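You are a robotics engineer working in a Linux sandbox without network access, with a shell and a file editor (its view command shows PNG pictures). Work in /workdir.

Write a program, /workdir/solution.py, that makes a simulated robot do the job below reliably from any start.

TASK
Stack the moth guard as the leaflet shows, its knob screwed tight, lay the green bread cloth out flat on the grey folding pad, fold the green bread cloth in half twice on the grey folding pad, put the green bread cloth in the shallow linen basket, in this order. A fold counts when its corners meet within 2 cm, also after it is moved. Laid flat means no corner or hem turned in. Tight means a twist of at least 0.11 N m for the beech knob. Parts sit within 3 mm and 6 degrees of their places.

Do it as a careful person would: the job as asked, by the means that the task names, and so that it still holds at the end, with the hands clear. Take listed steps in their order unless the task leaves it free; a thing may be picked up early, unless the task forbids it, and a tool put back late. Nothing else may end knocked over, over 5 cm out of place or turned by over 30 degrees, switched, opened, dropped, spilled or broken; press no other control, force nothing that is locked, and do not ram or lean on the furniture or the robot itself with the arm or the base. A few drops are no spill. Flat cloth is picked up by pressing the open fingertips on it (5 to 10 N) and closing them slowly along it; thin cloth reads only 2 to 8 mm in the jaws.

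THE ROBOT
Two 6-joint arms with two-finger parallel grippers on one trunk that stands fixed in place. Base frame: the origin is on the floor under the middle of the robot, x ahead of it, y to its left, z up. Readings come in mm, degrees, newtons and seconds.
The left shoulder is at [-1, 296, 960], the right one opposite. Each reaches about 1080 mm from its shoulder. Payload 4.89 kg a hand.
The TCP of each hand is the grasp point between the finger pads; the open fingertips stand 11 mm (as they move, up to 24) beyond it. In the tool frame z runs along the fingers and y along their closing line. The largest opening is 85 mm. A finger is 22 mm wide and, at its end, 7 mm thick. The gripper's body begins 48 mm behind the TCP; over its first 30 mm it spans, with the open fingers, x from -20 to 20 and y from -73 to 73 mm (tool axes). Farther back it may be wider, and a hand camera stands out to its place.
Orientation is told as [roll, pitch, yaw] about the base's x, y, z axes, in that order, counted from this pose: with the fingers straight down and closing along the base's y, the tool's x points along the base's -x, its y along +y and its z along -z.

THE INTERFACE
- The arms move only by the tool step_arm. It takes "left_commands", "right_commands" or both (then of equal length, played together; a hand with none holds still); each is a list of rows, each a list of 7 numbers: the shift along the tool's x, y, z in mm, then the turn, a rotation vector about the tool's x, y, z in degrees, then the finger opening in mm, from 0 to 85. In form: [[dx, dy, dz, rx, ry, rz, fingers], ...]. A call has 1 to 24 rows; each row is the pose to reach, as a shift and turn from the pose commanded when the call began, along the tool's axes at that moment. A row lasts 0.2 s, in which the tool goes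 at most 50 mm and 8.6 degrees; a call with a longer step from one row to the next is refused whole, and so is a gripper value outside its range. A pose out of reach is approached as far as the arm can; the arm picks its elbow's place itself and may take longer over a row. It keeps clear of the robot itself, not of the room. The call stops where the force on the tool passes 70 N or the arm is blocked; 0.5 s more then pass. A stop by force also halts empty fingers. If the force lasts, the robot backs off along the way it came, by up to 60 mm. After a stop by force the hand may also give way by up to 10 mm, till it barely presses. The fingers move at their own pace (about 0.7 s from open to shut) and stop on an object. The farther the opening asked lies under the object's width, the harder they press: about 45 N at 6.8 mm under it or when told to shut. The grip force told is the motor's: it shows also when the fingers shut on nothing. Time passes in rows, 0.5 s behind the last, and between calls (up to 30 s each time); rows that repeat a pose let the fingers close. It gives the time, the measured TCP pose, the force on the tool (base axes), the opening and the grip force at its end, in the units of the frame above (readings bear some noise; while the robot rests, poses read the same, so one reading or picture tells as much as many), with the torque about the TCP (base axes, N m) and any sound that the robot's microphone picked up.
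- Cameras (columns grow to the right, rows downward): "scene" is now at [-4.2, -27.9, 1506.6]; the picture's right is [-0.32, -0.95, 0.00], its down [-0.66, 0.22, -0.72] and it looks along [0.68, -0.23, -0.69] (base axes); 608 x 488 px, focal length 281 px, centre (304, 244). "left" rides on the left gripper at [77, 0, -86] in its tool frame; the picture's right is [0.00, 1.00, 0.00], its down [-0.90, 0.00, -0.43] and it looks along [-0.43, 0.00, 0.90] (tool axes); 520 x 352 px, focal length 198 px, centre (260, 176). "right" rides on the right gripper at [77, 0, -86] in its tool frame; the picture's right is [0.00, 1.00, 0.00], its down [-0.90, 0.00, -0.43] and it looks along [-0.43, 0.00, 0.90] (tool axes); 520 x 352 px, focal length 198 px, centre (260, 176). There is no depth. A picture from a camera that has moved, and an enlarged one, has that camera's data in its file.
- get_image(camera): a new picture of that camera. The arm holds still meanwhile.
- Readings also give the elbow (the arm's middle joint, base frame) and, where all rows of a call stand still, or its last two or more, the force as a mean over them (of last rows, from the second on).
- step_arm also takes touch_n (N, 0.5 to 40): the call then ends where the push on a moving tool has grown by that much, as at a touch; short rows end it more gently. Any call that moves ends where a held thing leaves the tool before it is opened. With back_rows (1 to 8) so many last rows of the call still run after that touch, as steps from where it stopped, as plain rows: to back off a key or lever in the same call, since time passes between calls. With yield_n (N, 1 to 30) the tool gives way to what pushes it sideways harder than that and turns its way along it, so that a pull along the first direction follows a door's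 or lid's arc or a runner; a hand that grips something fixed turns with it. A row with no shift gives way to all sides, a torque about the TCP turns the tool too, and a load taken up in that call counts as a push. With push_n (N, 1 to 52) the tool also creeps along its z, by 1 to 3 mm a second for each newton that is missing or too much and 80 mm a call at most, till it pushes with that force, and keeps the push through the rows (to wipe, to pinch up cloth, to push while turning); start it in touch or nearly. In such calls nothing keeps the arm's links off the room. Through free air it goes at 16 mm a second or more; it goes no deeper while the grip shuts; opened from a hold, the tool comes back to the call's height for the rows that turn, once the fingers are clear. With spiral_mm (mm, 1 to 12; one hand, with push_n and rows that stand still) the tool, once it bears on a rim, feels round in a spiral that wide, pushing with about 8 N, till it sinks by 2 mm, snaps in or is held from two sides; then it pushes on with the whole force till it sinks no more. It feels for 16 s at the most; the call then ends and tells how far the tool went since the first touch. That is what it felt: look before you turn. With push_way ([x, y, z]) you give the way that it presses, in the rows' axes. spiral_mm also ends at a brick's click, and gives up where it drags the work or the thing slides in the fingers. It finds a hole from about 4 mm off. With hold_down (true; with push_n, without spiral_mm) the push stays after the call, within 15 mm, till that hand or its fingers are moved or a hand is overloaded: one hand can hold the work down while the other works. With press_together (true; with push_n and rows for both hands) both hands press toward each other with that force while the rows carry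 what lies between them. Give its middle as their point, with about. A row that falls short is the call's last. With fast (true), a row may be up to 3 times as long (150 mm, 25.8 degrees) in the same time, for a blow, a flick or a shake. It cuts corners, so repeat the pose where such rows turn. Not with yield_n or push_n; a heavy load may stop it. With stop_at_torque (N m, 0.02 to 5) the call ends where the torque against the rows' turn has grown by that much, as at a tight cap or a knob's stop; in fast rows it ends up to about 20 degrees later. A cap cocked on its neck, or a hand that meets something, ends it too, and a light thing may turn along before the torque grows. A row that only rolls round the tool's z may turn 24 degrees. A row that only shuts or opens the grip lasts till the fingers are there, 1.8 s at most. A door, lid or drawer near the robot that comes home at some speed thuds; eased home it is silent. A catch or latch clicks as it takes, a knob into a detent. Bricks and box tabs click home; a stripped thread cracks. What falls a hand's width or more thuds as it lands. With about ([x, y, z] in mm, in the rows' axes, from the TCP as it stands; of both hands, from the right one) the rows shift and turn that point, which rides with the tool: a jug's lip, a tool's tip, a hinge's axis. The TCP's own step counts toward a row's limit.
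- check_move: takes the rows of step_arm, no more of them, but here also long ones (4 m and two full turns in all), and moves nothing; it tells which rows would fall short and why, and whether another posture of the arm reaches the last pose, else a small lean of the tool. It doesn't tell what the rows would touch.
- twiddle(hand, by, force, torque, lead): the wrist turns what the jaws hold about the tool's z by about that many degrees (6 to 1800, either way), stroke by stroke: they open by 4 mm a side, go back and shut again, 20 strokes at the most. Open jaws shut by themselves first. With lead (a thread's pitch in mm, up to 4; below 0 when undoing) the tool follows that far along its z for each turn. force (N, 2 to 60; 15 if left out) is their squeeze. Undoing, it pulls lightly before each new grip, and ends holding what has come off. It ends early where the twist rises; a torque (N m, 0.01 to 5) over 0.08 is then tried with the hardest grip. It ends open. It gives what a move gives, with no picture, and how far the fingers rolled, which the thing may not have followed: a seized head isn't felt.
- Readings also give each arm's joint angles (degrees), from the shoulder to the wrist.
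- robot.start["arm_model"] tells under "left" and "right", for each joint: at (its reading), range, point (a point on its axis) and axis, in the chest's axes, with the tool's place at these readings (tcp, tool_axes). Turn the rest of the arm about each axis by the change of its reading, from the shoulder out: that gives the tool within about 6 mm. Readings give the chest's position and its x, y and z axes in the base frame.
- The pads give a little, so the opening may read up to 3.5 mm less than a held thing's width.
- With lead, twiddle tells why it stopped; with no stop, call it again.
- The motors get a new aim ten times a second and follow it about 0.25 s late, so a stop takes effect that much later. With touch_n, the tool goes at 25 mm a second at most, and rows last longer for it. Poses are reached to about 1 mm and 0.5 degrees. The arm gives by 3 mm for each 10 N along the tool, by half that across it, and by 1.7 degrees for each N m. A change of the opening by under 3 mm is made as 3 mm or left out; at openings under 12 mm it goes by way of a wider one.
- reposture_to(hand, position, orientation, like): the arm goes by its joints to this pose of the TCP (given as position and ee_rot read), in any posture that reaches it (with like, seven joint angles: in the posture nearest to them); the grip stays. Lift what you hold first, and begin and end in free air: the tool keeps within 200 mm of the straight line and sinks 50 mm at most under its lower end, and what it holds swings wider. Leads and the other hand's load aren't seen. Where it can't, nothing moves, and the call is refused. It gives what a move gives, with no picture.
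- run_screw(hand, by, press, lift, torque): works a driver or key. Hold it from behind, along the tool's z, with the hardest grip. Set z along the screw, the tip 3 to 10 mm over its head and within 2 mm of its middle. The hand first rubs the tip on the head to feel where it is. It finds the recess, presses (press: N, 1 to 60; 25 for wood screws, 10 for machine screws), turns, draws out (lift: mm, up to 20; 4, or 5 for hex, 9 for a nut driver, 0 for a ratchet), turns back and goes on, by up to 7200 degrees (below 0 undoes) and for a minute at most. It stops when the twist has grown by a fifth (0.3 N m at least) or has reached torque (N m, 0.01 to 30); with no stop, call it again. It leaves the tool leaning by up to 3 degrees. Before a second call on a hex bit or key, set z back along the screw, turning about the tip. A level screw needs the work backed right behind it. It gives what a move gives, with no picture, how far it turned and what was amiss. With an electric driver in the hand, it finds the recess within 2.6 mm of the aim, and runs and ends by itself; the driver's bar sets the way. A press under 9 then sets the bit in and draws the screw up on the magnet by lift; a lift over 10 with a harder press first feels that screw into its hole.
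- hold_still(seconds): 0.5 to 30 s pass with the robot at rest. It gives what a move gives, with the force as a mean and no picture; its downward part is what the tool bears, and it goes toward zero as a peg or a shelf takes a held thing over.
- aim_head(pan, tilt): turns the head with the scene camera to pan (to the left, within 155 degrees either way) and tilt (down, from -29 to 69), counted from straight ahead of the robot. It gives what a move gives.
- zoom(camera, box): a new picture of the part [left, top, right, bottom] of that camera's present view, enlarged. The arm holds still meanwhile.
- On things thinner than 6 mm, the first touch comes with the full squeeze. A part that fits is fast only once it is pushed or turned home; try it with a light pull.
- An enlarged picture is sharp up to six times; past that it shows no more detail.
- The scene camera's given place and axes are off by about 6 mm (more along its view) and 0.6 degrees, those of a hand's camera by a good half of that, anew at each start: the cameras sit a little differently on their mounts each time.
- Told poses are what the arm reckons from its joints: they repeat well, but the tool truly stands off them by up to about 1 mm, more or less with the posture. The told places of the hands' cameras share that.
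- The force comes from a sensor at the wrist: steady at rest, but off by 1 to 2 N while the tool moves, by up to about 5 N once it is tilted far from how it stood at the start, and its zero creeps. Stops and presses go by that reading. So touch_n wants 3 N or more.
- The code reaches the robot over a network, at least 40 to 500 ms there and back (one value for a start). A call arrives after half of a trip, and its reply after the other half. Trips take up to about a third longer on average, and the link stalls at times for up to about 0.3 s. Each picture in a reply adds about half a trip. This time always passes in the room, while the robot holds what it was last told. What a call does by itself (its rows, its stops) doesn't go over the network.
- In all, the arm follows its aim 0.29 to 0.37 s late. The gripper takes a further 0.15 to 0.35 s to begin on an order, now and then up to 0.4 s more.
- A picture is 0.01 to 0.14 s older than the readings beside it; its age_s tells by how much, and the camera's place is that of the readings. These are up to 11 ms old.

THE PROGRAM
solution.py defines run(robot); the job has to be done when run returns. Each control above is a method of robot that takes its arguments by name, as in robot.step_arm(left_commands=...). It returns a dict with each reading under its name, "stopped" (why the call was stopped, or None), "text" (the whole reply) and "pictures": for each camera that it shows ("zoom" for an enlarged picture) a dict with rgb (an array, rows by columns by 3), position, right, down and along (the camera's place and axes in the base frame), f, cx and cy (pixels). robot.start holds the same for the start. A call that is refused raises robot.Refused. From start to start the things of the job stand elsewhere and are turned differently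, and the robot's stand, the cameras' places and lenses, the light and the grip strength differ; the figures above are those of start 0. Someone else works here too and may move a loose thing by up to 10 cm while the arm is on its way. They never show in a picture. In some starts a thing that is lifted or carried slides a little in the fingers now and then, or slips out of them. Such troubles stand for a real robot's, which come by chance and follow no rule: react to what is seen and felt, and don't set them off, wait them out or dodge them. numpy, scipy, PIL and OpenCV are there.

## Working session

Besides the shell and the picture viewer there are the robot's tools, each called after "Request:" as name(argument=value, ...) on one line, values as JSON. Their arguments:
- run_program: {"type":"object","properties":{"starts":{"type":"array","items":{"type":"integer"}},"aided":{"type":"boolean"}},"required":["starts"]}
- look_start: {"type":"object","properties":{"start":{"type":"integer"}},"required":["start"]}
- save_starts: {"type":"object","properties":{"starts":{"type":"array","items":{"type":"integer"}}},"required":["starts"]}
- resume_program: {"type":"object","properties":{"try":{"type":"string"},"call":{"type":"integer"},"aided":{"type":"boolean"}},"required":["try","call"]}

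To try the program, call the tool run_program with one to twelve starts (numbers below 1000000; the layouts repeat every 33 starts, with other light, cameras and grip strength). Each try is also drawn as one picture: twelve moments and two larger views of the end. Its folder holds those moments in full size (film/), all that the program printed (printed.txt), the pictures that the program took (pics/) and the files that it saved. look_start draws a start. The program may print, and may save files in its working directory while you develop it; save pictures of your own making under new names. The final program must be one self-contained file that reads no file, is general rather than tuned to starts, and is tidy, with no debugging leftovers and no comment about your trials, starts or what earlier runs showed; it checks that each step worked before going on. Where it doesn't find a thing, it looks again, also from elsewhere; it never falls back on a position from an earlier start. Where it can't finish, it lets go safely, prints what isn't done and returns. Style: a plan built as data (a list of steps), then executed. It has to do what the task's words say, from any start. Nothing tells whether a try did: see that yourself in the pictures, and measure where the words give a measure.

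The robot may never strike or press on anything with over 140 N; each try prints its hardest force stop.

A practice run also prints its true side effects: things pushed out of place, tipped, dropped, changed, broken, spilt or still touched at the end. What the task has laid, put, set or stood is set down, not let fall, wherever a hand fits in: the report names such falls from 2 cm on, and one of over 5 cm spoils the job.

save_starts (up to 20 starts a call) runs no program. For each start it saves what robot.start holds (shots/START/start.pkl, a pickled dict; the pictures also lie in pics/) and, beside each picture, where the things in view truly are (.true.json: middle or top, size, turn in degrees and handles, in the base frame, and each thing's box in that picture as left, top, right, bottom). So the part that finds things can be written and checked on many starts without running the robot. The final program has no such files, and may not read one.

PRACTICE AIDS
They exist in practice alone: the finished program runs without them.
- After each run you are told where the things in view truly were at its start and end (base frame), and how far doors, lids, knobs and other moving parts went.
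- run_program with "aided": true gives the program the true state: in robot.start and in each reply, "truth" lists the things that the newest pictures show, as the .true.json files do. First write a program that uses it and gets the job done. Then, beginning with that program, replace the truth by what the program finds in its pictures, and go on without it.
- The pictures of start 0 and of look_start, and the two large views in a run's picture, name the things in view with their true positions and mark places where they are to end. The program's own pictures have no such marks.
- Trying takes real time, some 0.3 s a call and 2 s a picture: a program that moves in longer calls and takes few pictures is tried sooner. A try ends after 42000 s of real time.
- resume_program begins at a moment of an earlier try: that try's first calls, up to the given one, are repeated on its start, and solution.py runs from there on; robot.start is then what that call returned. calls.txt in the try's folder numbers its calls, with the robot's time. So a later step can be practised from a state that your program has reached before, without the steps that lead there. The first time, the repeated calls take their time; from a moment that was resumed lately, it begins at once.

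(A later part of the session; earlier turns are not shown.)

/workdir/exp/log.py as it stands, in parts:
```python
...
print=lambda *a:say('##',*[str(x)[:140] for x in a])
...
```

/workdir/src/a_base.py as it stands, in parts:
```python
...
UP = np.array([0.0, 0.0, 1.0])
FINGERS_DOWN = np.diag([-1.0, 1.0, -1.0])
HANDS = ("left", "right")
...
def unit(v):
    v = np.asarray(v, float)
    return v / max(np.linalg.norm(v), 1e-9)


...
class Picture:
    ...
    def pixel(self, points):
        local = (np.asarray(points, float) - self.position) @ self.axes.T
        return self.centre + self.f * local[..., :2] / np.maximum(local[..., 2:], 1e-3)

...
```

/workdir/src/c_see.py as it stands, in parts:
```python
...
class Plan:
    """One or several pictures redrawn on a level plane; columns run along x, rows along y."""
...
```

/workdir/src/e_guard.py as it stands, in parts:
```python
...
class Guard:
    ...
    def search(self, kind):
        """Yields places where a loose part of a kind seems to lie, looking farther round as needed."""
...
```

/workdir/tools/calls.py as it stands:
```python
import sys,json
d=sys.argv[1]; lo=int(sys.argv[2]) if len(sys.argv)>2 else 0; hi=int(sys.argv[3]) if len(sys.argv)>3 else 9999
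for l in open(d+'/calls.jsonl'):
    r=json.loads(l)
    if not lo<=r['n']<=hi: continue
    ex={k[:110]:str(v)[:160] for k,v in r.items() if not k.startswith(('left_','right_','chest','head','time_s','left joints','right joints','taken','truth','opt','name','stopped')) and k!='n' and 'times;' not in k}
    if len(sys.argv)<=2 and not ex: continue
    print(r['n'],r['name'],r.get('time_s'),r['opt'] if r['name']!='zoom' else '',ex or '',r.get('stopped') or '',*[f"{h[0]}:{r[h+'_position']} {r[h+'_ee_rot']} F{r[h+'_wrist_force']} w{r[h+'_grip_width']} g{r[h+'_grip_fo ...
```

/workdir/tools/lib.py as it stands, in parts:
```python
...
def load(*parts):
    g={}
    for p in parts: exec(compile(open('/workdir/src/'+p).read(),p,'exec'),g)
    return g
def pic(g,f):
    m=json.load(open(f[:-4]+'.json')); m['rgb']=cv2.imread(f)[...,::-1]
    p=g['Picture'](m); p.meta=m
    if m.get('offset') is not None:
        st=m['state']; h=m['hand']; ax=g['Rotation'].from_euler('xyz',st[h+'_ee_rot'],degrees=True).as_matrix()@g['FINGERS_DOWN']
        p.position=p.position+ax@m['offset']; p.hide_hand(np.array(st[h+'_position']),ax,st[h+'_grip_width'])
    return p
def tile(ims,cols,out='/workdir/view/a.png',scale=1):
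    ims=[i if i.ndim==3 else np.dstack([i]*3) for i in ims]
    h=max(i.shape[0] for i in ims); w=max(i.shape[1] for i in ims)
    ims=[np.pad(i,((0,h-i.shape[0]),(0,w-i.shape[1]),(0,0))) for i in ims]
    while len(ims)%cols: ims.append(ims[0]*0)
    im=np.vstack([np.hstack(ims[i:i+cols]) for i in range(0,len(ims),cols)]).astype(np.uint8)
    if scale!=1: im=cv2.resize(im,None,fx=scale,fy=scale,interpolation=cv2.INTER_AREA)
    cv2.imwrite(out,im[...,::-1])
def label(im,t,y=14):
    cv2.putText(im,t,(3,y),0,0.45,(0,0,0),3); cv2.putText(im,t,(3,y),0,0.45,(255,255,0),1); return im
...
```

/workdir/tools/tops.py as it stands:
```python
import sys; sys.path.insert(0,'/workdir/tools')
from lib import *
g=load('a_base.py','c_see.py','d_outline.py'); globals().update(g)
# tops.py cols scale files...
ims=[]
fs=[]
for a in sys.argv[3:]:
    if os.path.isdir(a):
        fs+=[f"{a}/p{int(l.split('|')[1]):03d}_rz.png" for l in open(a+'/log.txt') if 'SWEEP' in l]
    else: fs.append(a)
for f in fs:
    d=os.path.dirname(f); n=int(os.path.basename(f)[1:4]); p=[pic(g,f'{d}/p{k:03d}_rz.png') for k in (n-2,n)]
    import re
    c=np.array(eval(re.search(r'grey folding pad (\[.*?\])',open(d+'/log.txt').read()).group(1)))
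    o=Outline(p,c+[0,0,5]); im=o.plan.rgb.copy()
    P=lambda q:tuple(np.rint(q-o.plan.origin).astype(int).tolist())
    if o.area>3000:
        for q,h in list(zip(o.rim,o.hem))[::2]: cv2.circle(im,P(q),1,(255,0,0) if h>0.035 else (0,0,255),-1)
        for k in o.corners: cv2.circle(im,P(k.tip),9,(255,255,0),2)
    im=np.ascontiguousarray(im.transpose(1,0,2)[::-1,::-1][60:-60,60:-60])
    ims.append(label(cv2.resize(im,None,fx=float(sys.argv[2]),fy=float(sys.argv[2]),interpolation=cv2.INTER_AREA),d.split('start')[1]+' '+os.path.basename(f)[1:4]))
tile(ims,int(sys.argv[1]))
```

```bash
cd /workdir && python3 tools/calls.py runs/032_start330 184 196 l | cut -c1-220; grep -n "scan\|look" runs/032_start330/log.txt | tail -6 | cut -c1-200; python3 tools/calls.py runs/032_start334 174 182 l | cut -c1-220
```

```text
184 step_arm 343.4 {}   l:[754.1,-119.0,922.0] [0.2,49.8,-154.8] F[-0.3,1.8,-1.1] w47.5 g30.6
185 step_arm 347.8 {'touch_n': 4}  stopped in row 19 (left hand): the force on the tool changed by as much as was asked; the commanded pose now lies on the row's line, as far along as the tool got l:[753.7,-119.1,892.3] 
186 step_arm 349.2 {}   l:[753.7,-119.1,892.3] [0.1,49.8,-154.8] F[-0.4,2.1,-1.5] w65.6 g0.1
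187 step_arm 350.2 {}   l:[731.0,-129.0,914.3] [0.2,49.9,-154.8] F[0.0,1.3,-2.0] w65.6 g0.1
188 step_arm 352.6 {}   l:[711.6,-82.9,1090.6] [0.0,6.0,-149.8] F[-0.5,0.0,-0.3] w85.3 g0.0
189 zoom None   
190 step_arm 358.0 {}   l:[783.0,-99.8,1020.0] [-26.6,-4.1,-13.7] F[-1.0,0.5,-0.9] w85.3 g0.0
191 step_arm 362.6 {}   l:[837.4,-112.3,833.1] [0.0,50.0,84.9] F[1.2,3.3,-0.4] w85.3 g0.0
192 zoom None   
193 step_arm 365.8 {} {'stops so far': '1, the hardest at 84 N'} stopped in row 9 (left hand): the force on the tool passed its limit at 84 N (the readings are from after the stop); the commanded pose is now the measured
194 step_arm 366.9 {} {'stops so far': '1, the hardest at 84 N'}  l:[832.6,-114.0,963.5] [2.9,46.7,91.6] F[-0.2,2.4,-1.6] w85.3 g0.0
195 step_arm 371.7 {} {'stops so far': '1, the hardest at 84 N'}  l:[440.3,479.5,1072.0] [-0.3,0.0,-0.1] F[-1.3,-0.1,-0.8] w85.3 g0.1
196 step_arm 376.8 {} {'stops so far': '1, the hardest at 84 N'}  l:[711.9,-83.2,1091.7] [-0.2,6.0,-150.2] F[-0.9,0.3,-0.1] w85.3 g0.1
36:[ 493|155|292s] .scan [[0,0]] [762.1,-111.8] r0.71 k0.76
39:[ 556|172|326s] .scan [[0,0]] [760.5,-112] r0.70 k0.73 k0.45 k0.37 k0.37 k0.36
43:[ 615|189|353s] .scan [[0,0]] [760.5,-112.7] k0.75 k0.49 k0.38
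46:[ 665|197|377s] .scan [[0,0]] [760.3,-112.8] k0.74 k0.43 k0.37 k0.37 k0.36
47:[ 677|200|387s] look knob [-0.2,-3.1] tilt 0 None
50:[ 704|205|402s] .scan [[0,0]] [760.6,-112.7] k0.70 k0.45 k0.38 k0.36
174 step_arm 340.8 {}   l:[774.0,-98.8,921.2] [0.2,49.9,90.4] F[-0.5,0.3,-1.2] w51.6 g33.9
175 step_arm 345.2 {'touch_n': 4}  stopped in row 18 (left hand): the force on the tool changed by as much as was asked; the commanded pose now lies on the row's line, as far along as the tool got l:[773.4,-98.6,892.2] [
176 step_arm 346.7 {}   l:[773.4,-98.6,892.2] [0.2,49.9,90.4] F[-0.4,0.1,-0.9] w68.4 g0.0
177 step_arm 347.9 {}   l:[774.2,-74.0,914.1] [0.1,49.9,90.4] F[-0.9,-0.1,-0.9] w68.4 g0.1
178 step_arm 350.5 {}   l:[761.8,25.5,1077.7] [-0.3,6.3,89.9] F[0.3,-0.3,-1.0] w85.2 g0.1
179 zoom None   
180 step_arm 354.9 {} {'stops so far': '1, the hardest at 99 N'} stopped in row 10 (left hand): the force on the tool passed its limit at 99 N (the readings are from after the stop); the commanded pose is now the measure
181 step_arm 356.3 {} {'stops so far': '1, the hardest at 99 N'}  l:[847.7,-120.2,957.5] [3.0,51.6,82.0] F[-0.7,0.1,-0.3] w85.2 g0.0
182 step_arm 361.2 {} {'stops so far': '1, the hardest at 99 N'}  l:[437.8,479.6,1055.4] [-0.3,-1.0,0.1] F[-0.5,-0.3,-0.4] w85.2 g0.0
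```

View /workdir/runs/032_start343/film.png

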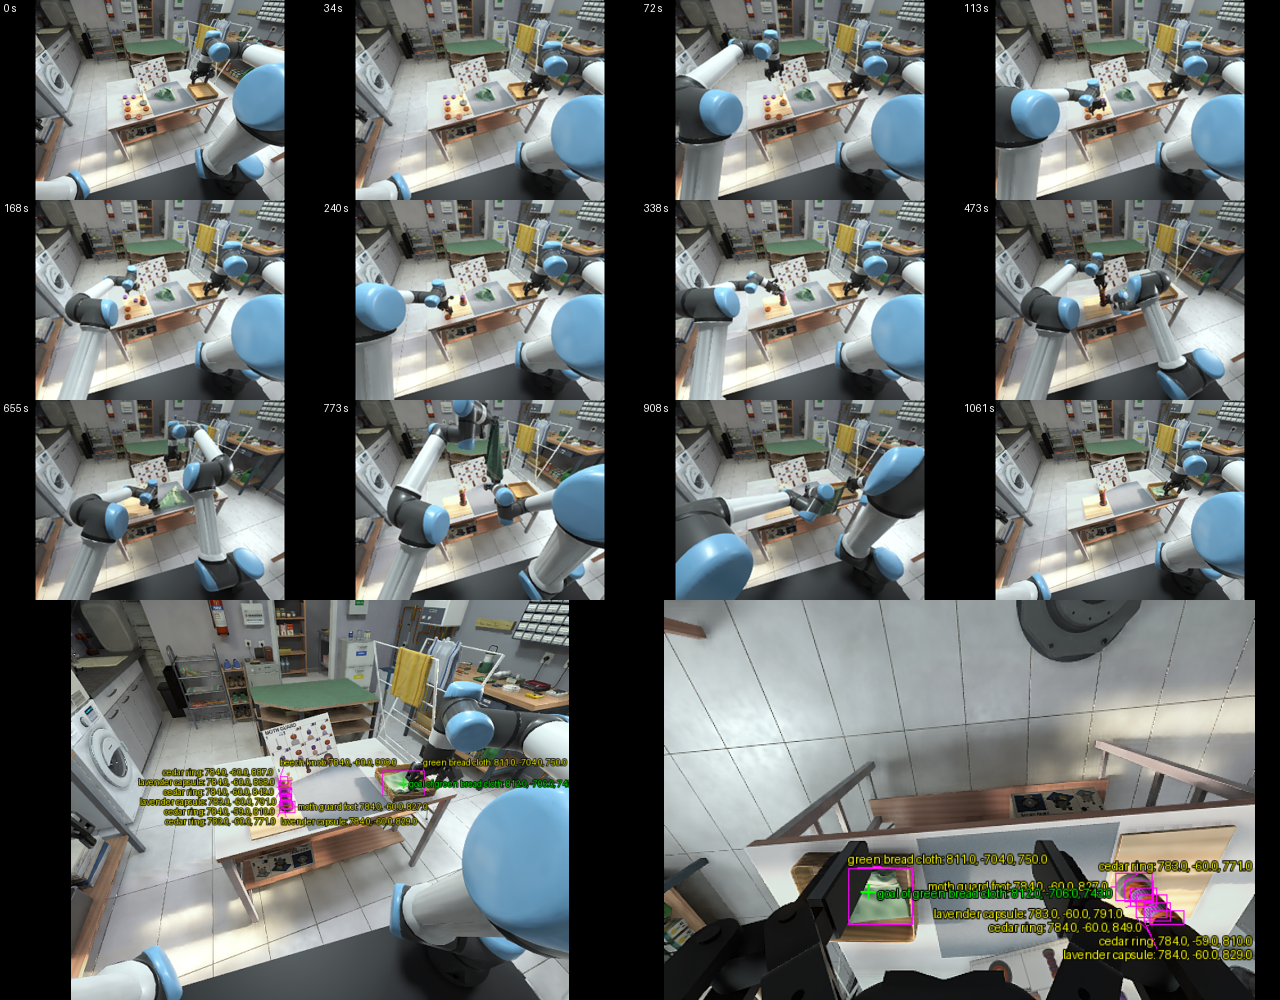

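```bash
cd /workdir && for s in 343 358 354 334; do echo == $s; grep -E "FOLD|true|corner|clamp|FLAT" runs/032_start$s/log.txt | sed 's/^\[ *[0-9]*|\([0-9]*\)|[0-9]*s\]/\1/' | awk '!s[$2$3$4$5$6]++' | cut -c1-110 | paste -sd'|'; done; python3 - <<'P'
import json
L=[json.loads(l) for l in open('/workdir/runs/032_start343/calls.jsonl')]
for r in L[::-1]:
    t=[t for t in r.get('truth') or [] if 'cloth' in t['name']]
    if t: print(t); break
P
```

```text
== 343
381 FLAT 0.99 [350,367,361,361] sk9 bl3 rg7 0.95 15|385 FLAT 0.99 [350,367,361,361] sk8 bl3 rg6 0.95 15|390 .corner 1 [-3,3] [[1,-1]]|390 .corner -1 [-1,1] [[0,3]]|394 .clamp 1 [2.3,2.3]|400 .corner 1 [18,4] [[0,-1]]|401 .corner -1 [13,-6] [[-2,-1]]|408 FOLD 2 est 8 [367,181,371,180] sk1 bl7 rg6|408    true [5,16] [[49,-196],[60,165],[46,158],[52,-200]]|412 FOLD 2 est 9 [367,181,371,180] sk1 bl6 rg5|420 FOLD 2 est 7 [183,365,179,365] sk7 bl7 rg5|420    true [6,17] [[370,-58],[11,-25],[18,-41],[374,-53]]|423 .corner 1 [4,12] []|423 .corner -1 [-1,1] [[0,16],[8,-0]]|428 .clamp 2 [3.5,2.7]|434 .corner 1 [24,-1] []|435 .corner -1 [18,12] [[-2,3],[4,2]]|442 FOLD 4 est 17 [183,188,187,174] sk11 bl8 rg5|442    true 27 [[6,-2],[-13,10],[-5,-5],[11,-3]]|451 .corner 1 [7,12] []|451 .corner -1 [-1,-1] [[20,7],[1,19],[9,4],[25,6]]|455 .clamp 4 [8.2]|462 FOLD 4 est 25 [171,182,192,178] sk4 bl9 rg7|462    true 36 [[-8,-6],[-10,1],[-0,-14],[18,18]]
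== 358
413 FLAT 0.99 [352,363,358,363] sk6 bl10 rg7 0.94 13|422 .corner 1 [-2,4] [[-0,-2]]|422 .corner -1 [-2,-1] [[13,14]]|426 .clamp 1 [2,2]|432 .corner 1 [11,15] [[11,-4]]|433 .corner -1 [-12,16] [[-0,-0]]|440 FOLD 2 est 7 [361,181,367,182] sk0 bl5 rg4|440    true [5,25] [[26,-177],[46,-170],[50,180],[54,181]]|444 FOLD 2 est 6 [362,181,366,181] sk1 bl5 rg4|452 FOLD 2 est 7 [181,357,180,367] sk10 bl3 rg4|452    true [4,25] [[373,-51],[365,-31],[16,-45],[16,-41]]|455 .corner 1 [2,9] []|455 .corner -1 [0,-6] [[1,6],[1,10]]|460 .clamp 2 [2.9,2.9]|466 .corner 1 [16,-23] []|467 .corner -1 [15,-11] [[-2,10],[13,4]]|474 FOLD 4 est 11 [184,183,185,184] sk2 bl5 rg4|474    true 20 [[-4,10],[10,-0],[-2,-7],[-3,-3]]|483 .corner 1 [6,9] []|483 .corner -1 [3,-13] [[-3,30],[11,19],[-0,13],[-2,17]]|487 .clamp 4 [5.9]|494 FOLD 4 est 18 [179,180,186,170] sk10 bl13 rg12|494    true 44 [[-18,20],[-5,3],[12,-13],[11,-10]]
== 354

== 334
301 FLAT 0.98 [356,368,358,364] sk12 bl10 rg7 0.99 22|305 FLAT 0.98 [356,368,358,363] sk11 bl10 rg7 0.99 22|311 .corner 1 [-5,2] [[1,-1]]|311 .corner -1 [-4,-1] [[-0,3]]|315 .clamp 1 [2.4,13.2]|321 .corner 1 [25,9] [[1,-2]]|322 .corner -1 [1,7] [[0,5]]|329 FOLD 2 est 18 [363,182,372,175] sk1 bl5 rg4|329    true [11,17] [[36,165],[53,169],[39,-183],[39,-193]]|341 FOLD 2 est 7 [182,364,179,364] sk4 bl4 rg5|341    true [10,28] [[19,-51],[12,-24],[368,-55],[378,-54]]|344 .corner 1 [1,8] []|344 .corner -1 [0,-4] [[3,-1],[-5,25]]|349 .clamp 2 [2.4,3.1]|355 .corner 1 [10,-11] []|356 .corner -1 [8,3] [[2,12],[-1,-1]]|363 FOLD 4 est 22 [193,179,185,184] sk6 bl7 rg5|363    true 35 [[6,-16],[-4,18],[1,5],[-3,-7]]|372 .corner 1 [0,18] []|372 .corner -1 [-3,-0] [[9,-1],[-1,33],[5,21],[1,8]]|376 .clamp 4 [5.3]|383 FOLD 4 est 1178 [407,513,410,723] sk2 bl86 rg168|383    true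 124 [[11,-53],[-5,-17],[-10,-1],[4,71]]|383 ## Could not put the cloth in the basket: the corners of the cloth do not meet.|388 FOLD 2 est 332 [47,175,74,167] sk6 bl5 rg7|388    true [17,40] [[129,-456],[113,-420],[108,-404],[121,-332]]|388 ## Could not fold the cloth in half again: the corners of the cloth do not meet.
[{'name': 'green bread cloth', 'centre': [811.0, -704.0, 750.0], 'corners': [[888.0, -600.0, 748.0], [709.0, -637.0, 747.0], [739.0, -792.0, 744.0], [914.0, -781.0, 751.0]], 'top_z': 773.0, 'own_corners': [[731.0, -785.0, 744.0], [728.0, -778.0, 746.0], [739.0, -792.0, 744.0], [754.0, -759.0, 744.0]], 'lies_open': 0.25}]
```

```bash
cd /workdir && python3 tools/tops.py 4 0.62 runs/032_start343/p{385,408,420,442}_rz.png runs/032_start358/p{413,440,452,474}_rz.png
```

```text
(no output)
```

View /workdir/view/a.png

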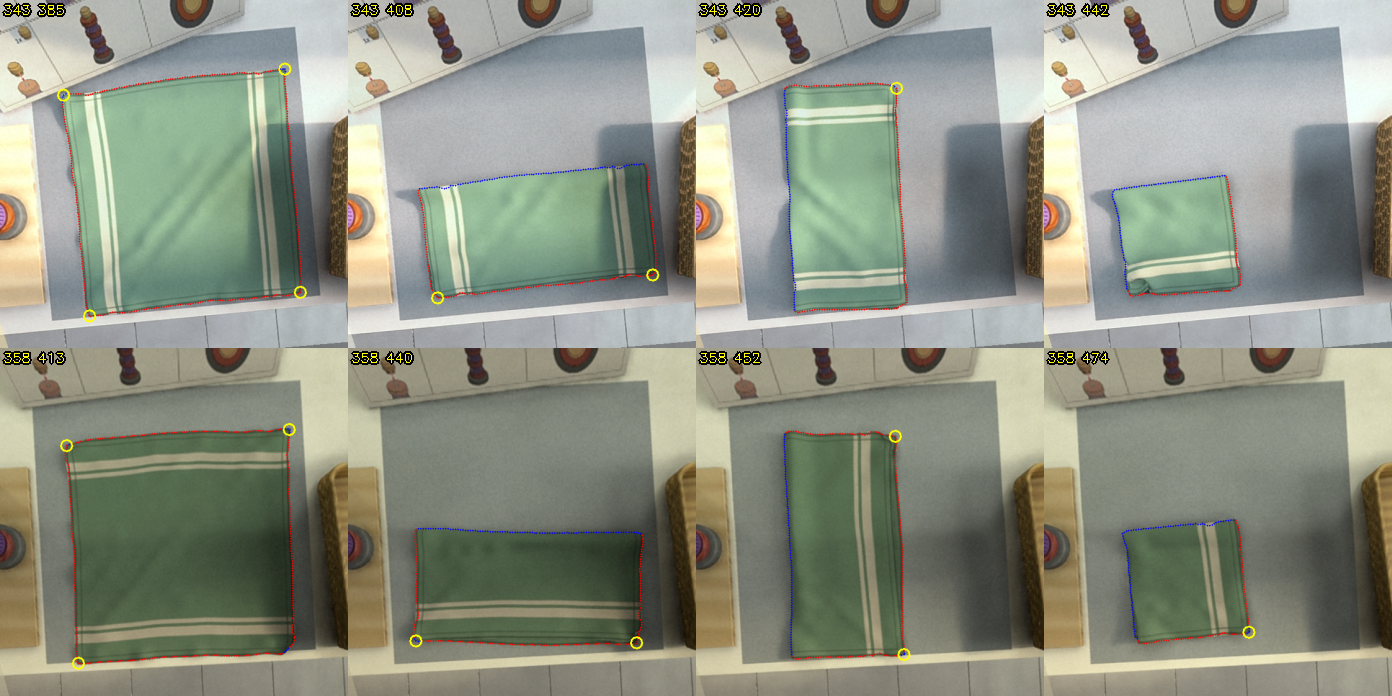

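```bash
cd /workdir && cat > tools/trace.py <<'P'
import sys,json,re,math
import numpy as np
# trace.py DIR lo hi : true corners (edge frame) whenever they change
d=sys.argv[1]; lo,hi=int(sys.argv[2]),int(sys.argv[3]); L=open(d+'/log.txt').read()
g=lambda p:re.search(p,L)
c=np.array(eval(g(r'grey folding pad (\[.*?\])').group(1))); yaw=float(g(r'PAD (\S+)').group(1))
m=g(r'\.edge (\[.*?\]) (\S+)'); e=np.array(eval(m.group(1)))
R=lambda a:np.array([[math.cos(math.radians(a)),math.sin(math.radians(a))],[-math.sin(math.radians(a)),math.cos(math.radians(a))]])
o=c[:2]+e@R(yaw); yaw+=float(m.group(2))
loc=lambda p:np.c_[(np.array(p)[:,:2]-o)@R(yaw).T,np.array(p)[:,2]-c[2]]
last=None
for l in open(d+'/calls.jsonl'):
    r=json.loads(l)
    t=[t for t in r.get('truth') or [] if t['name']=='green bread cloth']
    if not t or not lo<=r['n']<=hi: continue
    q=loc(t[0]['own_corners'])
    if last is None or np.abs(q-last).max()>1.6:
        print(r['n'],' '.join('%d,%d,%d'%tuple(np.rint(p)) for p in q),'|',int(t[0]['top_z']-c[2])); last=q
P
for s in "343 385 462" "358 418 494" "334 305 383"; do set -- $s; echo == $1; python3 tools/trace.py runs/032_start$1 $2 $3 | paste -sd';' ; done
```

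```text
== 343
385 386,-195,6 373,165,16 15,160,0 22,-187,0 | 15;391 345,-202,6 341,156,16 -15,158,-12 -10,-188,-16 | 16;394 338,-204,6 337,155,16 -19,159,20 -20,-188,18 | 19;395 337,-203,6 336,155,16 -6,159,64 -6,-188,62 | 63;396 337,-203,6 336,155,16 -6,167,64 -5,-195,62 | 63;397 -11,-201,-78 -8,152,-72 -57,164,276 -55,-195,274 | 275;398 50,-197,0 57,165,0 207,165,220 208,-195,216 | 219;399 50,-197,0 57,165,0 78,165,84 79,-195,82 | 83;402 50,-196,0 60,164,0 63,161,30 60,-198,28 | 29;403 49,-196,0 60,165,0 46,158,0 52,-200,2 | 18;415 369,-58,0 11,-25,0 18,-41,0 374,-53,2 | 19;424 334,-33,0 -18,-9,-12 -14,-26,-2 338,-29,2 | 18;425 333,-33,0 -18,-8,-16 -16,-23,-4 338,-29,2 | 18;428 329,-26,0 -22,-7,22 -22,-20,22 333,-21,2 | 24;429 329,-26,0 -9,-7,64 -9,-20,66 333,-21,2 | 67;430 329,-26,0 -9,-9,64 -8,-22,66 333,-21,2 | 69;431 -50,-18,-76 -59,-8,278 -58,-21,278 -46,-11,-70 | 290;432 53,-11,10 205,-8,220 205,-21,222 58,-12,8 | 232;433 53,-11,10 75,-8,86 74,-21,86 59,-12,8 | 95;436 62,-16,8 60,-3,30 60,-17,32 67,-17,4 | 37;437 61,-16,4 42,-4,0 50,-19,2 66,-17,2 | 25;452 -4,-88,4 -21,-78,-6 -16,-93,0 1,-89,2 | 22;455 -6,-89,2 -27,-78,2 -18,-93,0 -1,-90,2 | 25;456 64,-125,258 60,-110,270 65,-130,266 43,-99,234 | 299;457 122,-466,308 121,-453,320 125,-472,318 99,-423,278 | 349;458 121,-465,308 121,-453,322 124,-472,318 98,-424,280 | 349;459 69,-431,6 68,-424,16 75,-438,12 94,-415,6 | 53;460 69,-440,6 67,-433,8 76,-448,6 94,-417,6 | 35
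== 358
418 371,-194,13 22,-171,11 10,169,1 369,168,1 | 13;423 341,-200,12 -12,-179,5 -14,162,-15 342,162,1 | 12;426 339,-198,13 -7,-179,8 -19,161,18 338,162,1 | 18;427 339,-198,13 7,-179,54 -6,161,65 338,162,1 | 65;428 337,-197,14 6,-187,54 -6,169,65 337,162,1 | 65;429 -7,-188,-86 -42,-187,265 -55,168,275 -43,159,-71 | 275;430 25,-177,1 221,-186,207 208,169,218 61,174,19 | 218;431 26,-177,1 92,-186,73 79,169,84 61,174,19 | 84;434 26,-177,1 47,-174,19 58,181,29 55,179,13 | 29;435 26,-177,1 46,-170,13 50,180,11 54,181,9 | 16;447 373,-51,1 365,-31,12 16,-45,9 16,-41,7 | 16;456 336,-33,1 327,-11,12 -20,-20,-4 -21,-16,-6 | 16;457 336,-32,1 327,-11,12 -22,-20,-3 -23,-16,-5 | 16;460 330,-29,1 320,-7,13 -24,-16,25 -24,-13,22 | 26;461 330,-29,1 320,-7,13 -11,-17,67 -11,-13,65 | 70;462 330,-29,1 320,-7,13 -10,-21,67 -10,-17,65 | 71;463 -51,-30,-75 -27,-18,-57 -60,-19,278 -59,-15,276 | 279;464 54,-26,13 68,-33,1 203,-20,222 204,-16,219 | 223;465 54,-26,13 68,-33,1 75,-20,87 75,-17,85 | 89;468 51,-25,8 65,-35,1 57,-37,33 58,-34,31 | 35;469 51,-25,8 65,-35,1 53,-41,16 52,-37,14 | 21;482 51,-25,7 65,-36,1 54,-42,14 52,-37,13 | 21;484 -24,-73,6 -10,-84,-2 -22,-89,13 -24,-85,12 | 20;485 -25,-74,-1 -10,-85,-3 -23,-90,6 -25,-86,5 | 20;487 -33,-73,9 -16,-80,-8 -31,-90,14 -32,-85,13 | 31;488 59,-130,285 54,-68,229 65,-146,287 67,-142,284 | 297;489 122,-460,331 121,-400,277 129,-476,333 131,-473,330 | 345;490 122,-459,331 121,-398,277 129,-476,333 131,-473,330 | 344;491 77,-437,49 75,-447,29 93,-473,40 92,-468,40 | 60;492 50,-444,9 63,-461,6 79,-477,11 79,-474,12 | 38
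== 334
305 10,171,0 358,152,22 373,-193,0 10,-184,0 | 22;312 -13,163,-16 331,143,22 343,-199,0 -14,-190,-16 | 22;315 -21,163,18 325,141,22 334,-202,0 -17,-188,6 | 22;316 -7,164,62 324,141,22 334,-202,0 -3,-187,52 | 61;317 -7,172,66 323,140,22 332,-200,0 -3,-196,52 | 65;318 -56,172,278 -10,150,-66 -17,-192,-74 -51,-196,264 | 277;319 208,171,220 63,172,0 38,-183,0 211,-197,204 | 219;320 76,172,84 63,172,0 39,-183,0 80,-197,70 | 84;323 68,176,28 52,171,0 39,-183,0 48,-191,16 | 28;324 36,165,0 53,169,0 39,-183,0 39,-193,4 | 17;336 18,-52,0 12,-25,0 367,-55,0 377,-54,4 | 18;345 -21,-25,-4 -16,5,-20 327,-43,0 336,-42,4 | 17;346 -22,-24,-8 -13,5,-22 327,-43,0 336,-42,4 | 17;349 -23,-23,20 -25,6,0 323,-43,0 332,-43,4 | 23;350 -10,-23,66 -14,6,46 321,-44,0 330,-44,4 | 66;351 -9,-27,64 -16,3,48 321,-44,0 330,-44,4 | 67;352 -59,-26,278 -65,3,262 -51,-25,-70 -38,-32,-76 | 278;353 204,-26,220 197,4,204 46,-10,4 43,-23,6 | 220;354 74,-25,86 68,5,70 49,-10,4 46,-23,6 | 85;357 49,-29,32 44,1,14 41,-8,4 38,-21,4 | 32;358 46,-29,2 35,4,4 41,-8,2 37,-21,2 | 30;373 -13,-105,0 -22,-73,-8 -17,-84,-4 -20,-98,-8 | 28;376 -20,-105,0 -32,-71,8 -26,-84,6 -29,-97,4 | 29;377 55,-126,266 67,-97,274 53,-108,276 43,-53,238 | 290;378 150,-454,318 162,-423,322 148,-435,326 145,-369,286 | 339;379 147,-449,320 162,-420,322 147,-432,324 161,-357,284 | 339;380 128,-443,6 119,-411,20 107,-400,8 120,-334,6 | 42;381 129,-456,6 113,-420,6 108,-404,6 121,-332,6 | 34
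```

```bash
cd /workdir && for s in 330 335 346 354 358 332; do echo "== $s"; sed -n '/\.edge/,$p' runs/032_start$s/log.txt | grep -v "\] \.[a-z]\|SWEEP\|true\|STOP" | sed 's/^\[ *[0-9]*|\([0-9]*\)|[0-9]*s\]/\1/; s/Could not [^:]*://; s/the //g; s/SHORT .*reach.*short/SHORT/' | cut -c1-48 | awk '{k=$0; sub(/^[0-9]+/,"",k); if(s[k]++<2)print}' | head -34 | paste -sd'|'; done
```

```text
== 330
225 open 0.22|238 took 282 l1/32 r3/64|242 ##  stopped in row 6 (left hand): held thing|251 open 0.20|264 took 201 l3/24 r0/29|276 took 404 l3/24 r1/20|279 str 492 l3/24 r1/20|292 str 274 l3/24 r0/14|307 ##  cloth is not in sight.|318 open 0.18|331 took 273 l1/14 r2/79|343 took 410 l1/15 r3/9|346 str 496 l1/15 r3/10|359 str 262 l1/14 r0/13|384 open 0.94 [355,356,344,367] sk1 bl40 rg37 0.|395 str 323 l1/4 r0/15|412 open 0.98 [358,364,353,362] sk1 bl18 rg18 0.|423 str 326 l1/7 r0/18|440 open 0.99 [359,365,356,364] sk1 bl15 rg16 0.|440 ##  cloth does not come to lie flat.|445 open 0.99 [359,365,356,363] sk1 bl16 rg16 0.|453 ##  stopped in row 3 (right hand): held thin|463 open 0.17|482 took 328 l3/26 r1/32|494 took 406 l3/27 r1/22|497 str 499 l3/27 r1/22|510 str 288 l3/27 r0/12|535 open 0.47|548 took 243 l3/26 r0/110|560 took 410 l3/25 r1/51|563 str 479 l3/24 r1/47|576 str 300 l3/25 r2/18|591 ##  cloth is not in sight.|602 open 0.18
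== 335
99 open 0.23|118 took 141 l2/44 r3/115|130 took 409 l2/42 r0/36|133 str 495 l2/40 r0/35|147 str 285 l2/41 r3/17|172 FLAT 0.98 [349,369,362,359] sk12 bl9 rg7 0.9|176 FLAT 0.98 [348,367,362,360] sk10 bl10 rg8 0.|199 FOLD 2 est 7 [367,179,370,180] sk0 bl4 rg4|203 FOLD 2 est 7 [367,179,370,181] sk0 bl4 rg4|211 FOLD 2 est 18 [178,369,182,347] sk12 bl9 rg8|233 FOLD 4 est 24 [185,188,188,182] sk8 bl6 rg5|239 FOLD 4 est 24 [185,187,188,181] sk9 bl7 rg5|253 FOLD 4 est 30 [167,178,191,179] sk2 bl6 rg10|254 LEFT []
== 346
224 open 0.18|237 took 175 l1/25 r3/75|255 took 305 l1/23 r3/24|267 took 408 l1/49 r3/22|285 took 337 l1/51 r3/25|288 str 464 l1/48 r3/27|301 str 276 l1/47 r2/15|323 SHORT by 38.0 mm and 0.0 degrees)|323 ##  a hand did not reach its place.|333 SHORT by 38.0 mm and 0.0 degrees)|333 ##  a hand did not reach its place.|434 LEFT ['lay clot']
== 354
235 open 0.19|248 took 216 l0/52 r2/129|260 took 393 l0/52 r2/21|263 str 490 l0/52 r2/21|264 ##  stopped in row 20 (right hand): force on|273 open 0.29|286 took 265 l2/18 r3/106|298 took 409 l2/19 r0/32|301 str 498 l2/17 r0/33|303 ##  stopped in row 13 (right hand): arm was |312 open 0.20|325 took 230 l0/32 r3/120|337 took 407 l0/55 r2/47|340 str 499 l0/49 r2/46|354 str 471 l0/49 r2/21|369 ##  cloth is not in sight.|379 open 0.19|397 SHORT by 26.0 mm and 0.0 degrees)|397 ##  a hand did not reach its place.|419 took 250 l2/18 r3/100|431 took 383 l2/18 r0/22|434 str 487 l2/18 r0/22|435 ##  a hand did not reach its place.|445 open 0.20|463 SHORT by 10.0 mm and 0.0 degrees)|471 took 339 l0/28 r2/101|483 took 404 l0/28 r2/24|486 str 496 l0/27 r2/24|487 ##  stopped in row 24 (right hand): force on|493 open 0.37|512 took 315 l3/20 r1/127|524 took 400 l3/21 r1/43|527 str 473 l3/21 r1/45|540 str 308 l3/23 r2/15
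== 358
227 open 0.23|246 took 169 l0/39 r3/127|258 took 426 l0/41 r2/16|261 str 498 l0/40 r2/18|274 str 291 l0/40 r3/13|289 ##  cloth is not in sight.|299 open 0.17|312 took 238 l2/39 r0/71|324 took 395 l2/38 r0/31|327 str 496 l2/39 r0/30|340 str 271 l2/38 r1/6|357 open 0.98 [353,364,355,363] sk9 bl31 rg22 0.|368 str 310 l2/15 r1/7|385 open 0.99 [351,364,358,362] sk7 bl11 rg7 0.9|396 str 311 l2/18 r1/5|413 FLAT 0.99 [352,363,358,363] sk6 bl10 rg7 0.9|417 FLAT 0.99 [352,363,358,363] sk6 bl10 rg7 0.9|440 FOLD 2 est 7 [361,181,367,182] sk0 bl5 rg4|444 FOLD 2 est 6 [362,181,366,181] sk1 bl5 rg4|452 FOLD 2 est 7 [181,357,180,367] sk10 bl3 rg4|474 FOLD 4 est 11 [184,183,185,184] sk2 bl5 rg4|480 FOLD 4 est 11 [184,183,185,184] sk2 bl4 rg4|494 FOLD 4 est 18 [179,180,186,170] sk10 bl13 rg|495 LEFT []
== 332
224 open 0.22|237 took 208 l0/36 r3/59|249 took 367 l0/35 r2/38|252 str 487 l0/35 r2/39|265 str 268 l0/32 r1/19|282 open 0.76 [285,369,288,338] sk17 bl15 rg19 0|294 str 253 l0/23 r1/19|338 took 281 l0/20 r2/175|350 took 381 l0/18 r2/29|353 str 497 l0/19 r2/27|366 str 299 l0/19 r1/36|383 FLAT 0.98 [355,366,359,363] sk8 bl8 rg8 0.97|387 FLAT 0.98 [354,366,359,363] sk9 bl7 rg7 0.99|396 SHORT by 25.0 mm and 0.0 degrees)|396 ##  a hand did not reach its place.|399 SHORT by 36.0 mm and 0.0 degrees)|400 SHORT by 36.0 mm and 0.0 degrees)|405 open 0.98 [355,353,360,361] sk12 bl6 rg7 0.4|405 ##  cloth does not lie flat.|418 FLAT 1.00 [354,366,361,364] sk5 bl7 rg7 0.99|422 FLAT 1.00 [354,365,361,364] sk7 bl7 rg7 0.98|431 SHORT by 20.0 mm and 0.0 degrees)|431 ##  a hand did not reach its place.|440 open 0.99 [355,353,361,361] sk12 bl5 rg7 0.4|440 ##  cloth does not lie flat.|453 FLAT 1.00 [354,365,361,364] sk6 bl7 rg6 0.98|457 FLAT 1.00 [354,365,361,364] sk6 bl7 rg6 0.99|466 SHORT by 20.0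 mm and 0.0 degrees)|475 open 1.00 [356,353,363,361] sk12 bl5 rg8 0.5|488 FLAT 1.00 [354,366,361,365] sk5 bl7 rg6 0.99|492 FLAT 1.00 [354,365,361,365] sk6 bl7 rg6 0.98|510 open 0.99 [356,353,362,361] sk11 bl5 rg7 0.4|523 FLAT 1.00 [354,365,361,365] sk5 bl7 rg7 0.98|527 FLAT 1.00 [354,365,361,364] sk6 bl7 rg7 0.98
```

```bash
cd /workdir && python3 tools/trace.py runs/032_start330 288 309 | paste -sd';'; echo; python3 tools/trace.py runs/032_start358 270 291 | paste -sd';'; echo; python3 tools/trace.py runs/032_start346 296 330 | paste -sd';'; echo;  python3 tools/trace.py runs/032_start358 338 357 | paste -sd';'; ls runs/032_start330/p{29[2-9],30[0-7]}*.png runs/032_start358/p27[4-9]*.png runs/032_start346/p30[1-9]*.png | xargs -n1 basename | paste -sd' '
```

```text
288 92,-89,4 345,-161,18 109,-19,4 56,214,33 | 50;289 95,-89,11 328,-168,18 106,-23,5 56,214,32 | 50;290 148,-150,405 143,-169,139 155,-86,389 131,129,423 | 453;291 148,-164,406 149,-166,137 159,-96,385 131,142,423 | 452;292 148,-163,406 144,-166,139 160,-96,385 132,143,424 | 453;293 200,-159,261 181,-171,2 209,-91,240 185,136,282 | 310;294 -79,-160,7 175,-197,18 -60,-93,-10 -88,130,34 | 51;295 -77,249,-225 -9,184,-414 -59,264,-230 -87,130,34 | 49;296 -31,173,-253 -36,36,-417 -10,137,-260 -87,130,34 | 49;297 -31,171,-254 -28,38,-417 -9,136,-260 -87,130,34 | 49;298 -28,167,-254 -28,48,-418 -6,133,-259 -87,130,34 | 49;299 -29,167,-254 -29,50,-419 -7,134,-260 -87,130,34 | 49;300 -28,168,-254 -32,47,-418 -7,133,-260 -87,130,34 | 49;303 -28,167,-254 -34,45,-418 -7,132,-259 -87,130,34 | 49;309 -27,168,66 -41,26,-96 -6,133,60 -86,130,354 | 369

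270 54,215,47 78,-56,1 350,-195,6 98,-79,19 | 47;271 55,215,47 76,-58,1 347,-196,6 96,-80,26 | 47;272 127,127,441 128,-118,393 139,-217,113 150,-143,421 | 444;273 128,143,442 139,-127,389 140,-195,107 151,-160,421 | 444;274 128,143,441 142,-126,387 129,-181,108 151,-160,421 | 443;275 168,135,283 172,-124,225 210,-230,1 185,-155,260 | 283;276 -94,135,48 -89,-126,-13 195,-239,1 -79,-156,23 | 48;277 -94,135,47 -43,230,-259 30,273,-420 25,84,-265 | 47;278 -94,135,47 -49,175,-267 8,209,-438 30,79,-263 | 47;279 -94,135,47 -52,173,-268 2,212,-439 15,59,-262 | 47;280 -94,135,47 -51,174,-268 2,209,-439 25,71,-263 | 47;281 -94,135,47 -51,174,-268 2,211,-439 23,68,-263 | 47;282 -94,135,47 -51,174,-268 4,209,-439 24,70,-263 | 47;291 -93,135,367 -58,172,52 -10,209,-120 30,79,57 | 367

296 71,0,3 52,233,28 30,-93,1 332,-129,1 | 98;297 63,0,5 52,233,28 48,-94,1 313,-142,1 | 99;298 62,0,9 52,233,28 46,-93,8 311,-143,1 | 98;299 182,85,248 105,136,410 149,-150,403 172,-32,96 | 485;300 184,95,248 107,155,412 149,-168,403 160,-35,101 | 486;301 181,100,247 107,154,412 149,-168,403 154,-36,101 | 486;302 212,100,83 141,150,258 184,-162,243 254,-29,1 | 325;303 149,102,7 -120,151,28 -77,-161,5 236,-53,1 | 87;304 139,102,5 -120,151,28 -59,-100,-153 197,-78,1 | 87;305 139,102,5 -120,151,28 -49,-97,-157 197,-78,1 | 87;311 85,62,3 -125,122,111 -75,-55,-137 197,-78,1 | 185;312 -162,374,-733 -51,315,-705 -22,157,-739 -145,388,-739 | -695

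338 175,-161,90 149,-141,402 120,121,432 156,180,156 | 458;339 171,-159,92 150,-153,403 121,132,433 152,183,153 | 458;340 168,-159,92 150,-153,403 122,132,433 149,181,153 | 458;341 269,-155,16 182,-149,242 158,125,275 256,164,1 | 296;342 248,-178,11 -81,-150,4 -101,122,42 191,160,1 | 60;343 235,-182,10 -46,-136,-97 -101,122,41 191,159,1 | 60;345 235,-182,10 -44,-136,-98 -101,122,41 191,159,1 | 60;350 235,-181,11 -13,-164,-112 -24,175,-124 191,159,1 | 27;351 235,-181,11 -13,-164,-112 -13,176,-125 191,159,1 | 27;352 370,-187,13 22,-163,12 13,178,1 322,142,1 | 15
p292_sz.png p297_rz.png p299_rz.png p301_rz.png p303_rz.png p305_rz.png p307_rz.png p301_sz.png p306_rz.png p308_rz.png p274_sz.png p279_rz.png
```

```bash
cd /workdir && cat > /tmp/tri.py <<'P'
import sys,re; sys.path.insert(0,'/workdir/tools')
from lib import *
g=load('a_base.py','c_see.py','d_outline.py'); globals().update(g)
ims=[]
for d in sorted(glob.glob('runs/032*')):
    L=open(d+'/log.txt').read().split('\n'); c=np.array(eval(re.search(r'grey folding pad (\[.*?\])','\n'.join(L)).group(1)))
    calls=[json.loads(l) for l in open(d+'/calls.jsonl')]
    for i,l in enumerate(L):
        if re.search(r'str 4\d\d',l) and 'SWEEP' in L[i+1] and ' str ' in L[i+2]:
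            n=int(L[i+1].split('|')[1]); m=int(L[i+2].split('|')[1])
            p=[pic(g,f'{d}/p{k:03d}_rz.png') for k in (n-2,n)]
            pl=Plan(p,c+[-20,30,5],260,2.0); im=pl.rgb.copy()
            P=lambda q:tuple(np.rint((np.array(q[:2])-pl.origin)/2).astype(int).tolist())
            t=[t for t in p[1].meta['truth'] if 'cloth' in t['name']][0]
            for q in t['own_corners']: cv2.circle(im,P(q),3,(255,0,0),1)
            cv2.circle(im,P(calls[m-4]['right_position']),2,(255,255,0),-1)
            im=np.ascontiguousarray(im.transpose(1,0,2)[::-1,::-1])
            t=[t for t in calls[m-1]['truth'] if 'cloth' in t['name']][0]
            z=sorted(int(q[2]-c[2]) for q in t['own_corners'])
            label(im,f"{d[-3:]} {n} w{calls[m-2]['right_grip_width']}"); label(im,str(z[:2]),250)
            ims.append(im)
tile(ims,5)
P
python3 /tmp/tri.py
```

```text
(no output)
```

View /workdir/view/a.png

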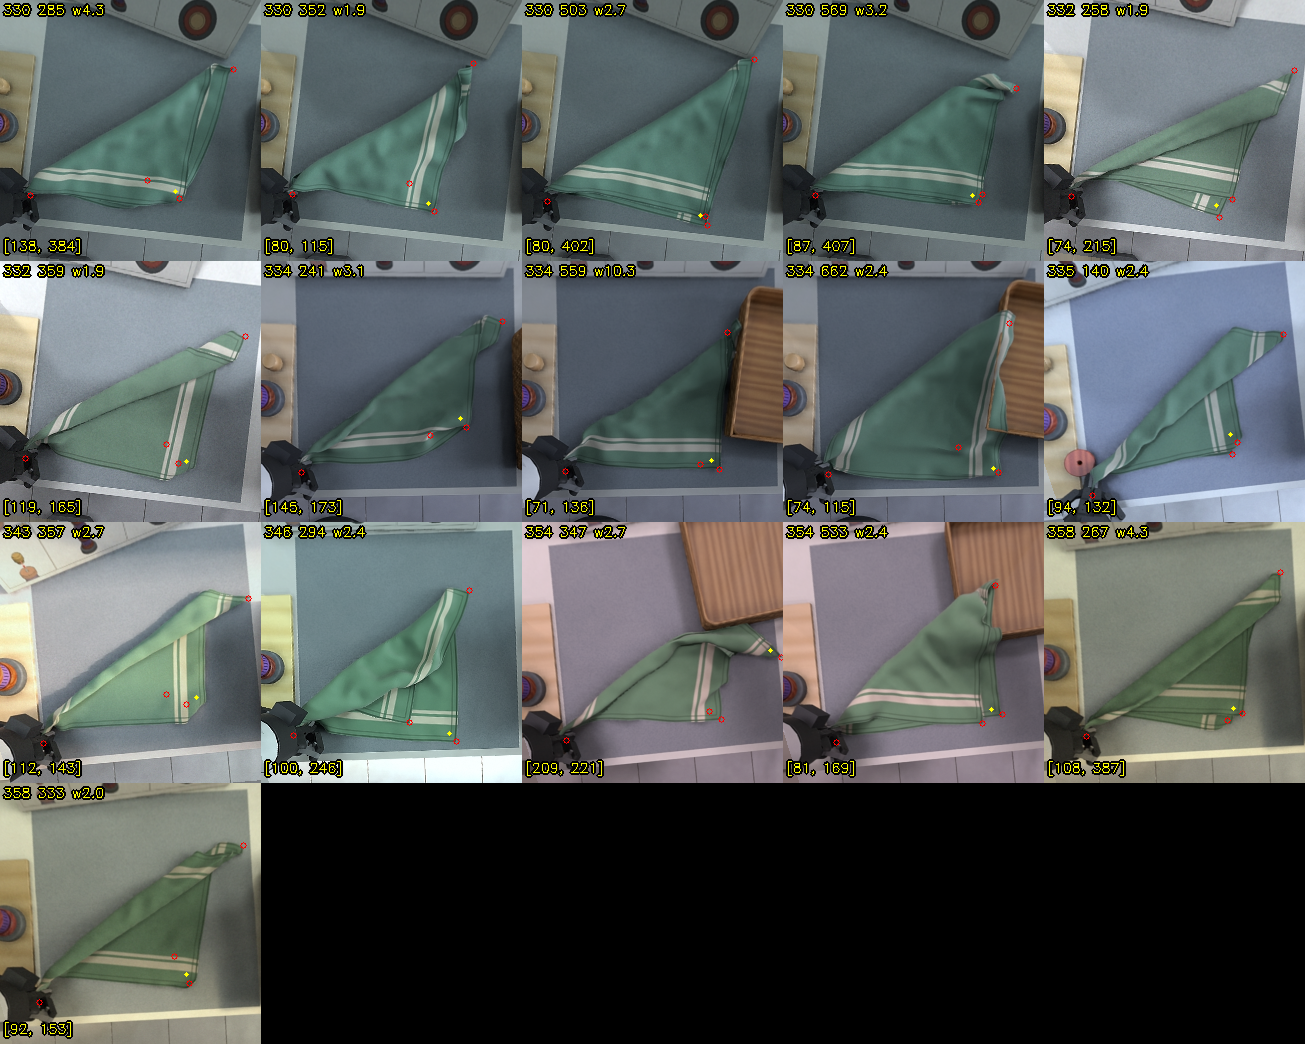

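```bash
cd /workdir && cat > /tmp/col.py <<'P'
import sys,json,re
import numpy as np
for s in (354,334):
    d=f'runs/032_start{s}'; L=open(d+'/log.txt').read()
    print(s,re.search(r'grey folding pad (\[.*?\])',L).group(1),re.search(r'PAD (\S+)',L).group(1),re.search(r'see_basket (.*)',L).group(1))
    last=None;k=0
    for l in open(d+'/calls.jsonl'):
        r=json.loads(l); b=[t for t in r.get('truth') or [] if 'basket' in t['name']]
        moved=b and last is not None and np.abs(np.array(b[0].get('centre',b[0].get('top')))-last).max()>8
        if b: last=np.array(b[0].get('centre',b[0].get('top')))
        sh=[v for kk,v in r.items() if 'out of reach' in kk]
        if (moved or sh or (r['stopped'] and 'asked' not in r['stopped'] and 'right' in r['stopped'])) and k<9:
            k+=1; print(r['n'],'basket',last if moved else '',(r['stopped'] or '')[8:60],str(sh)[:150],r['right_position'],r['right_ee_rot'],r['right_wrist_force'],'elb',r['right_elbow'],'L',r['left_position'],r['left_ee_rot'])
P
python3 /tmp/col.py | sed 's/, /,/g' | cut -c1-330
```

```text
354 [860.3,-177.3,743.2] 5.00 True [870,-536.1,789.2] 15.00 123.00 0.50
264 basket  in row 20 (right hand): the force on the tool passed [] [969.5,-384.7,809.8] [-0.2,0.7,110.0] [-1.8,0.8,3.1] elb [466.0,-456.1,1081.0] L [652.1,-8.3,806.9] [0.0,0.6,-30.0]
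303 basket [1004. -464.  868.] in row 13 (right hand): the arm was blocked (forearm [] [989.2,-361.9,809.7] [-47.7,11.9,105.2] [0.1,3.3,-0.7] elb [435.8,-459.0,1155.0] L [669.1,10.3,783.3] [0.0,-0.3,-29.9]
304 basket [1107. -361.  864.]  [] [996.8,-365.4,1091.1] [-22.8,-7.6,76.6] [-0.6,2.0,-0.8] elb [412.1,-449.2,1197.0] L [671.8,9.6,1091.5] [-0.5,0.4,-64.7]
305 basket [1114. -352.  829.]  [] [799.8,-292.5,1173.6] [-3.8,-1.7,75.1] [0.6,0.2,0.3] elb [302.1,-416.1,1310.1] L [774.0,-70.9,1173.1] [10.4,-17.4,-66.8]
343 basket [1099. -325.  803.]  [] [961.1,-356.2,856.7] [-41.5,26.3,99.8] [0.7,2.4,-0.7] elb [413.8,-421.8,1195.1] L [676.0,17.1,772.8] [0.0,0.1,-30.0]
344 basket [1025. -343.  748.]  [] [807.2,-187.3,1094.6] [-0.2,8.1,4.9] [0.0,-0.3,0.9] elb [391.9,-370.1,1220.8] L [676.0,17.1,772.9] [0.0,0.1,-30.0]
397 basket   ['row 2 (row 2: joint 3 at its end (1 is at the shoulder); short by 26.0 mm and 0.0 degrees)'] [741.1,-148.6,1329.6] [-4.9,-11.3,45.6] [0.7,0.2,-0.2] elb [348.0,-360.1,1267.0] L [636.8,-25.1,981.6] [-0.3,-66.1,-47.2]
463 basket   ['row 2 (row 2: joint 3 at its end (1 is at the shoulder); short by 10.0 mm and 0.0 degrees)'] [744.9,-151.6,1325.5] [-4.5,-11.2,45.1] [0.0,0.2,-1.0] elb [348.0,-362.0,1267.1] L [636.5,-28.4,990.9] [0.4,-66.0,-47.6]
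487 basket  in row 24 (right hand): the force on the tool passed [] [979.1,-366.9,779.2] [-28.8,20.1,104.9] [0.4,3.3,0.3] elb [440.0,-432.0,1151.1] L [669.9,9.1,781.7] [0.0,0.0,-29.9]
334 [809.3,-379.3,731.5] 1.00 True [766.5,-741.3,777.5] 5.00 138.00 0.67
236 basket [ 777. -730.  737.]  [] [912.1,-560.9,758.1] [-34.1,29.7,96.6] [-0.9,2.4,7.7] elb [420.0,-513.0,1164.9] L [644.2,-180.0,763.1] [0.3,0.4,-33.8]Traceback (most recent call last):
  File "/tmp/col.py", line 13, in <module>
    k+=1; print(r['n'],'basket',last if moved else '',(r['stopped'] or '')[8:60],str(sh)[:150],r['right_position'],r['right_ee_rot'],r['right_wrist_force'],'elb',r['right_elbow'],'L',r['left_position'],r['left_ee_rot'])
                                                                                               ~^^^^^^^^^^^^^^^^^^
KeyError: 'right_position'
```

```bash
cd /workdir && cat > /tmp/hang.py <<'P'
import sys,re; sys.path.insert(0,'/workdir/tools')
from lib import *
g=load('a_base.py','c_see.py','d_outline.py'); globals().update(g)
ims=[]
for d in sorted(glob.glob('runs/032*')):
    L=open(d+'/log.txt').read().split('\n')
    for i,l in enumerate(L):
        if re.search(r'str [23]\d\d',l):
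            n=int(l.split('|')[1]); p=pic(g,f'{d}/p{n:03d}_sz.png'); st=p.meta['state']
            tips=[np.array(st[h+'_position'])+20*(Rotation.from_euler('xyz',st[h+'_ee_rot'],degrees=True).as_matrix()@FINGERS_DOWN)[:,2] for h in HANDS]
            u=unit(tips[1]-tips[0]); m=np.mean(tips,0)
            pts=m+np.arange(-240,240,3)[None,:,None]*u-np.arange(-40,440,3)[:,None,None]*UP
            im=cv2.remap(p.rgb,p.pixel(pts).astype(np.float32),None,cv2.INTER_AREA)
            res=next((x.split('] ')[1][:9] if '##' not in x else x[-14:] for x in L[i+1:] if re.search(r'open|FLAT|##',x)),'')
            ims.append(label(im,f'{d[-3:]} {res}'))
tile(ims,8)
P
python3 /tmp/hang.py
```

```text
(no output)
```

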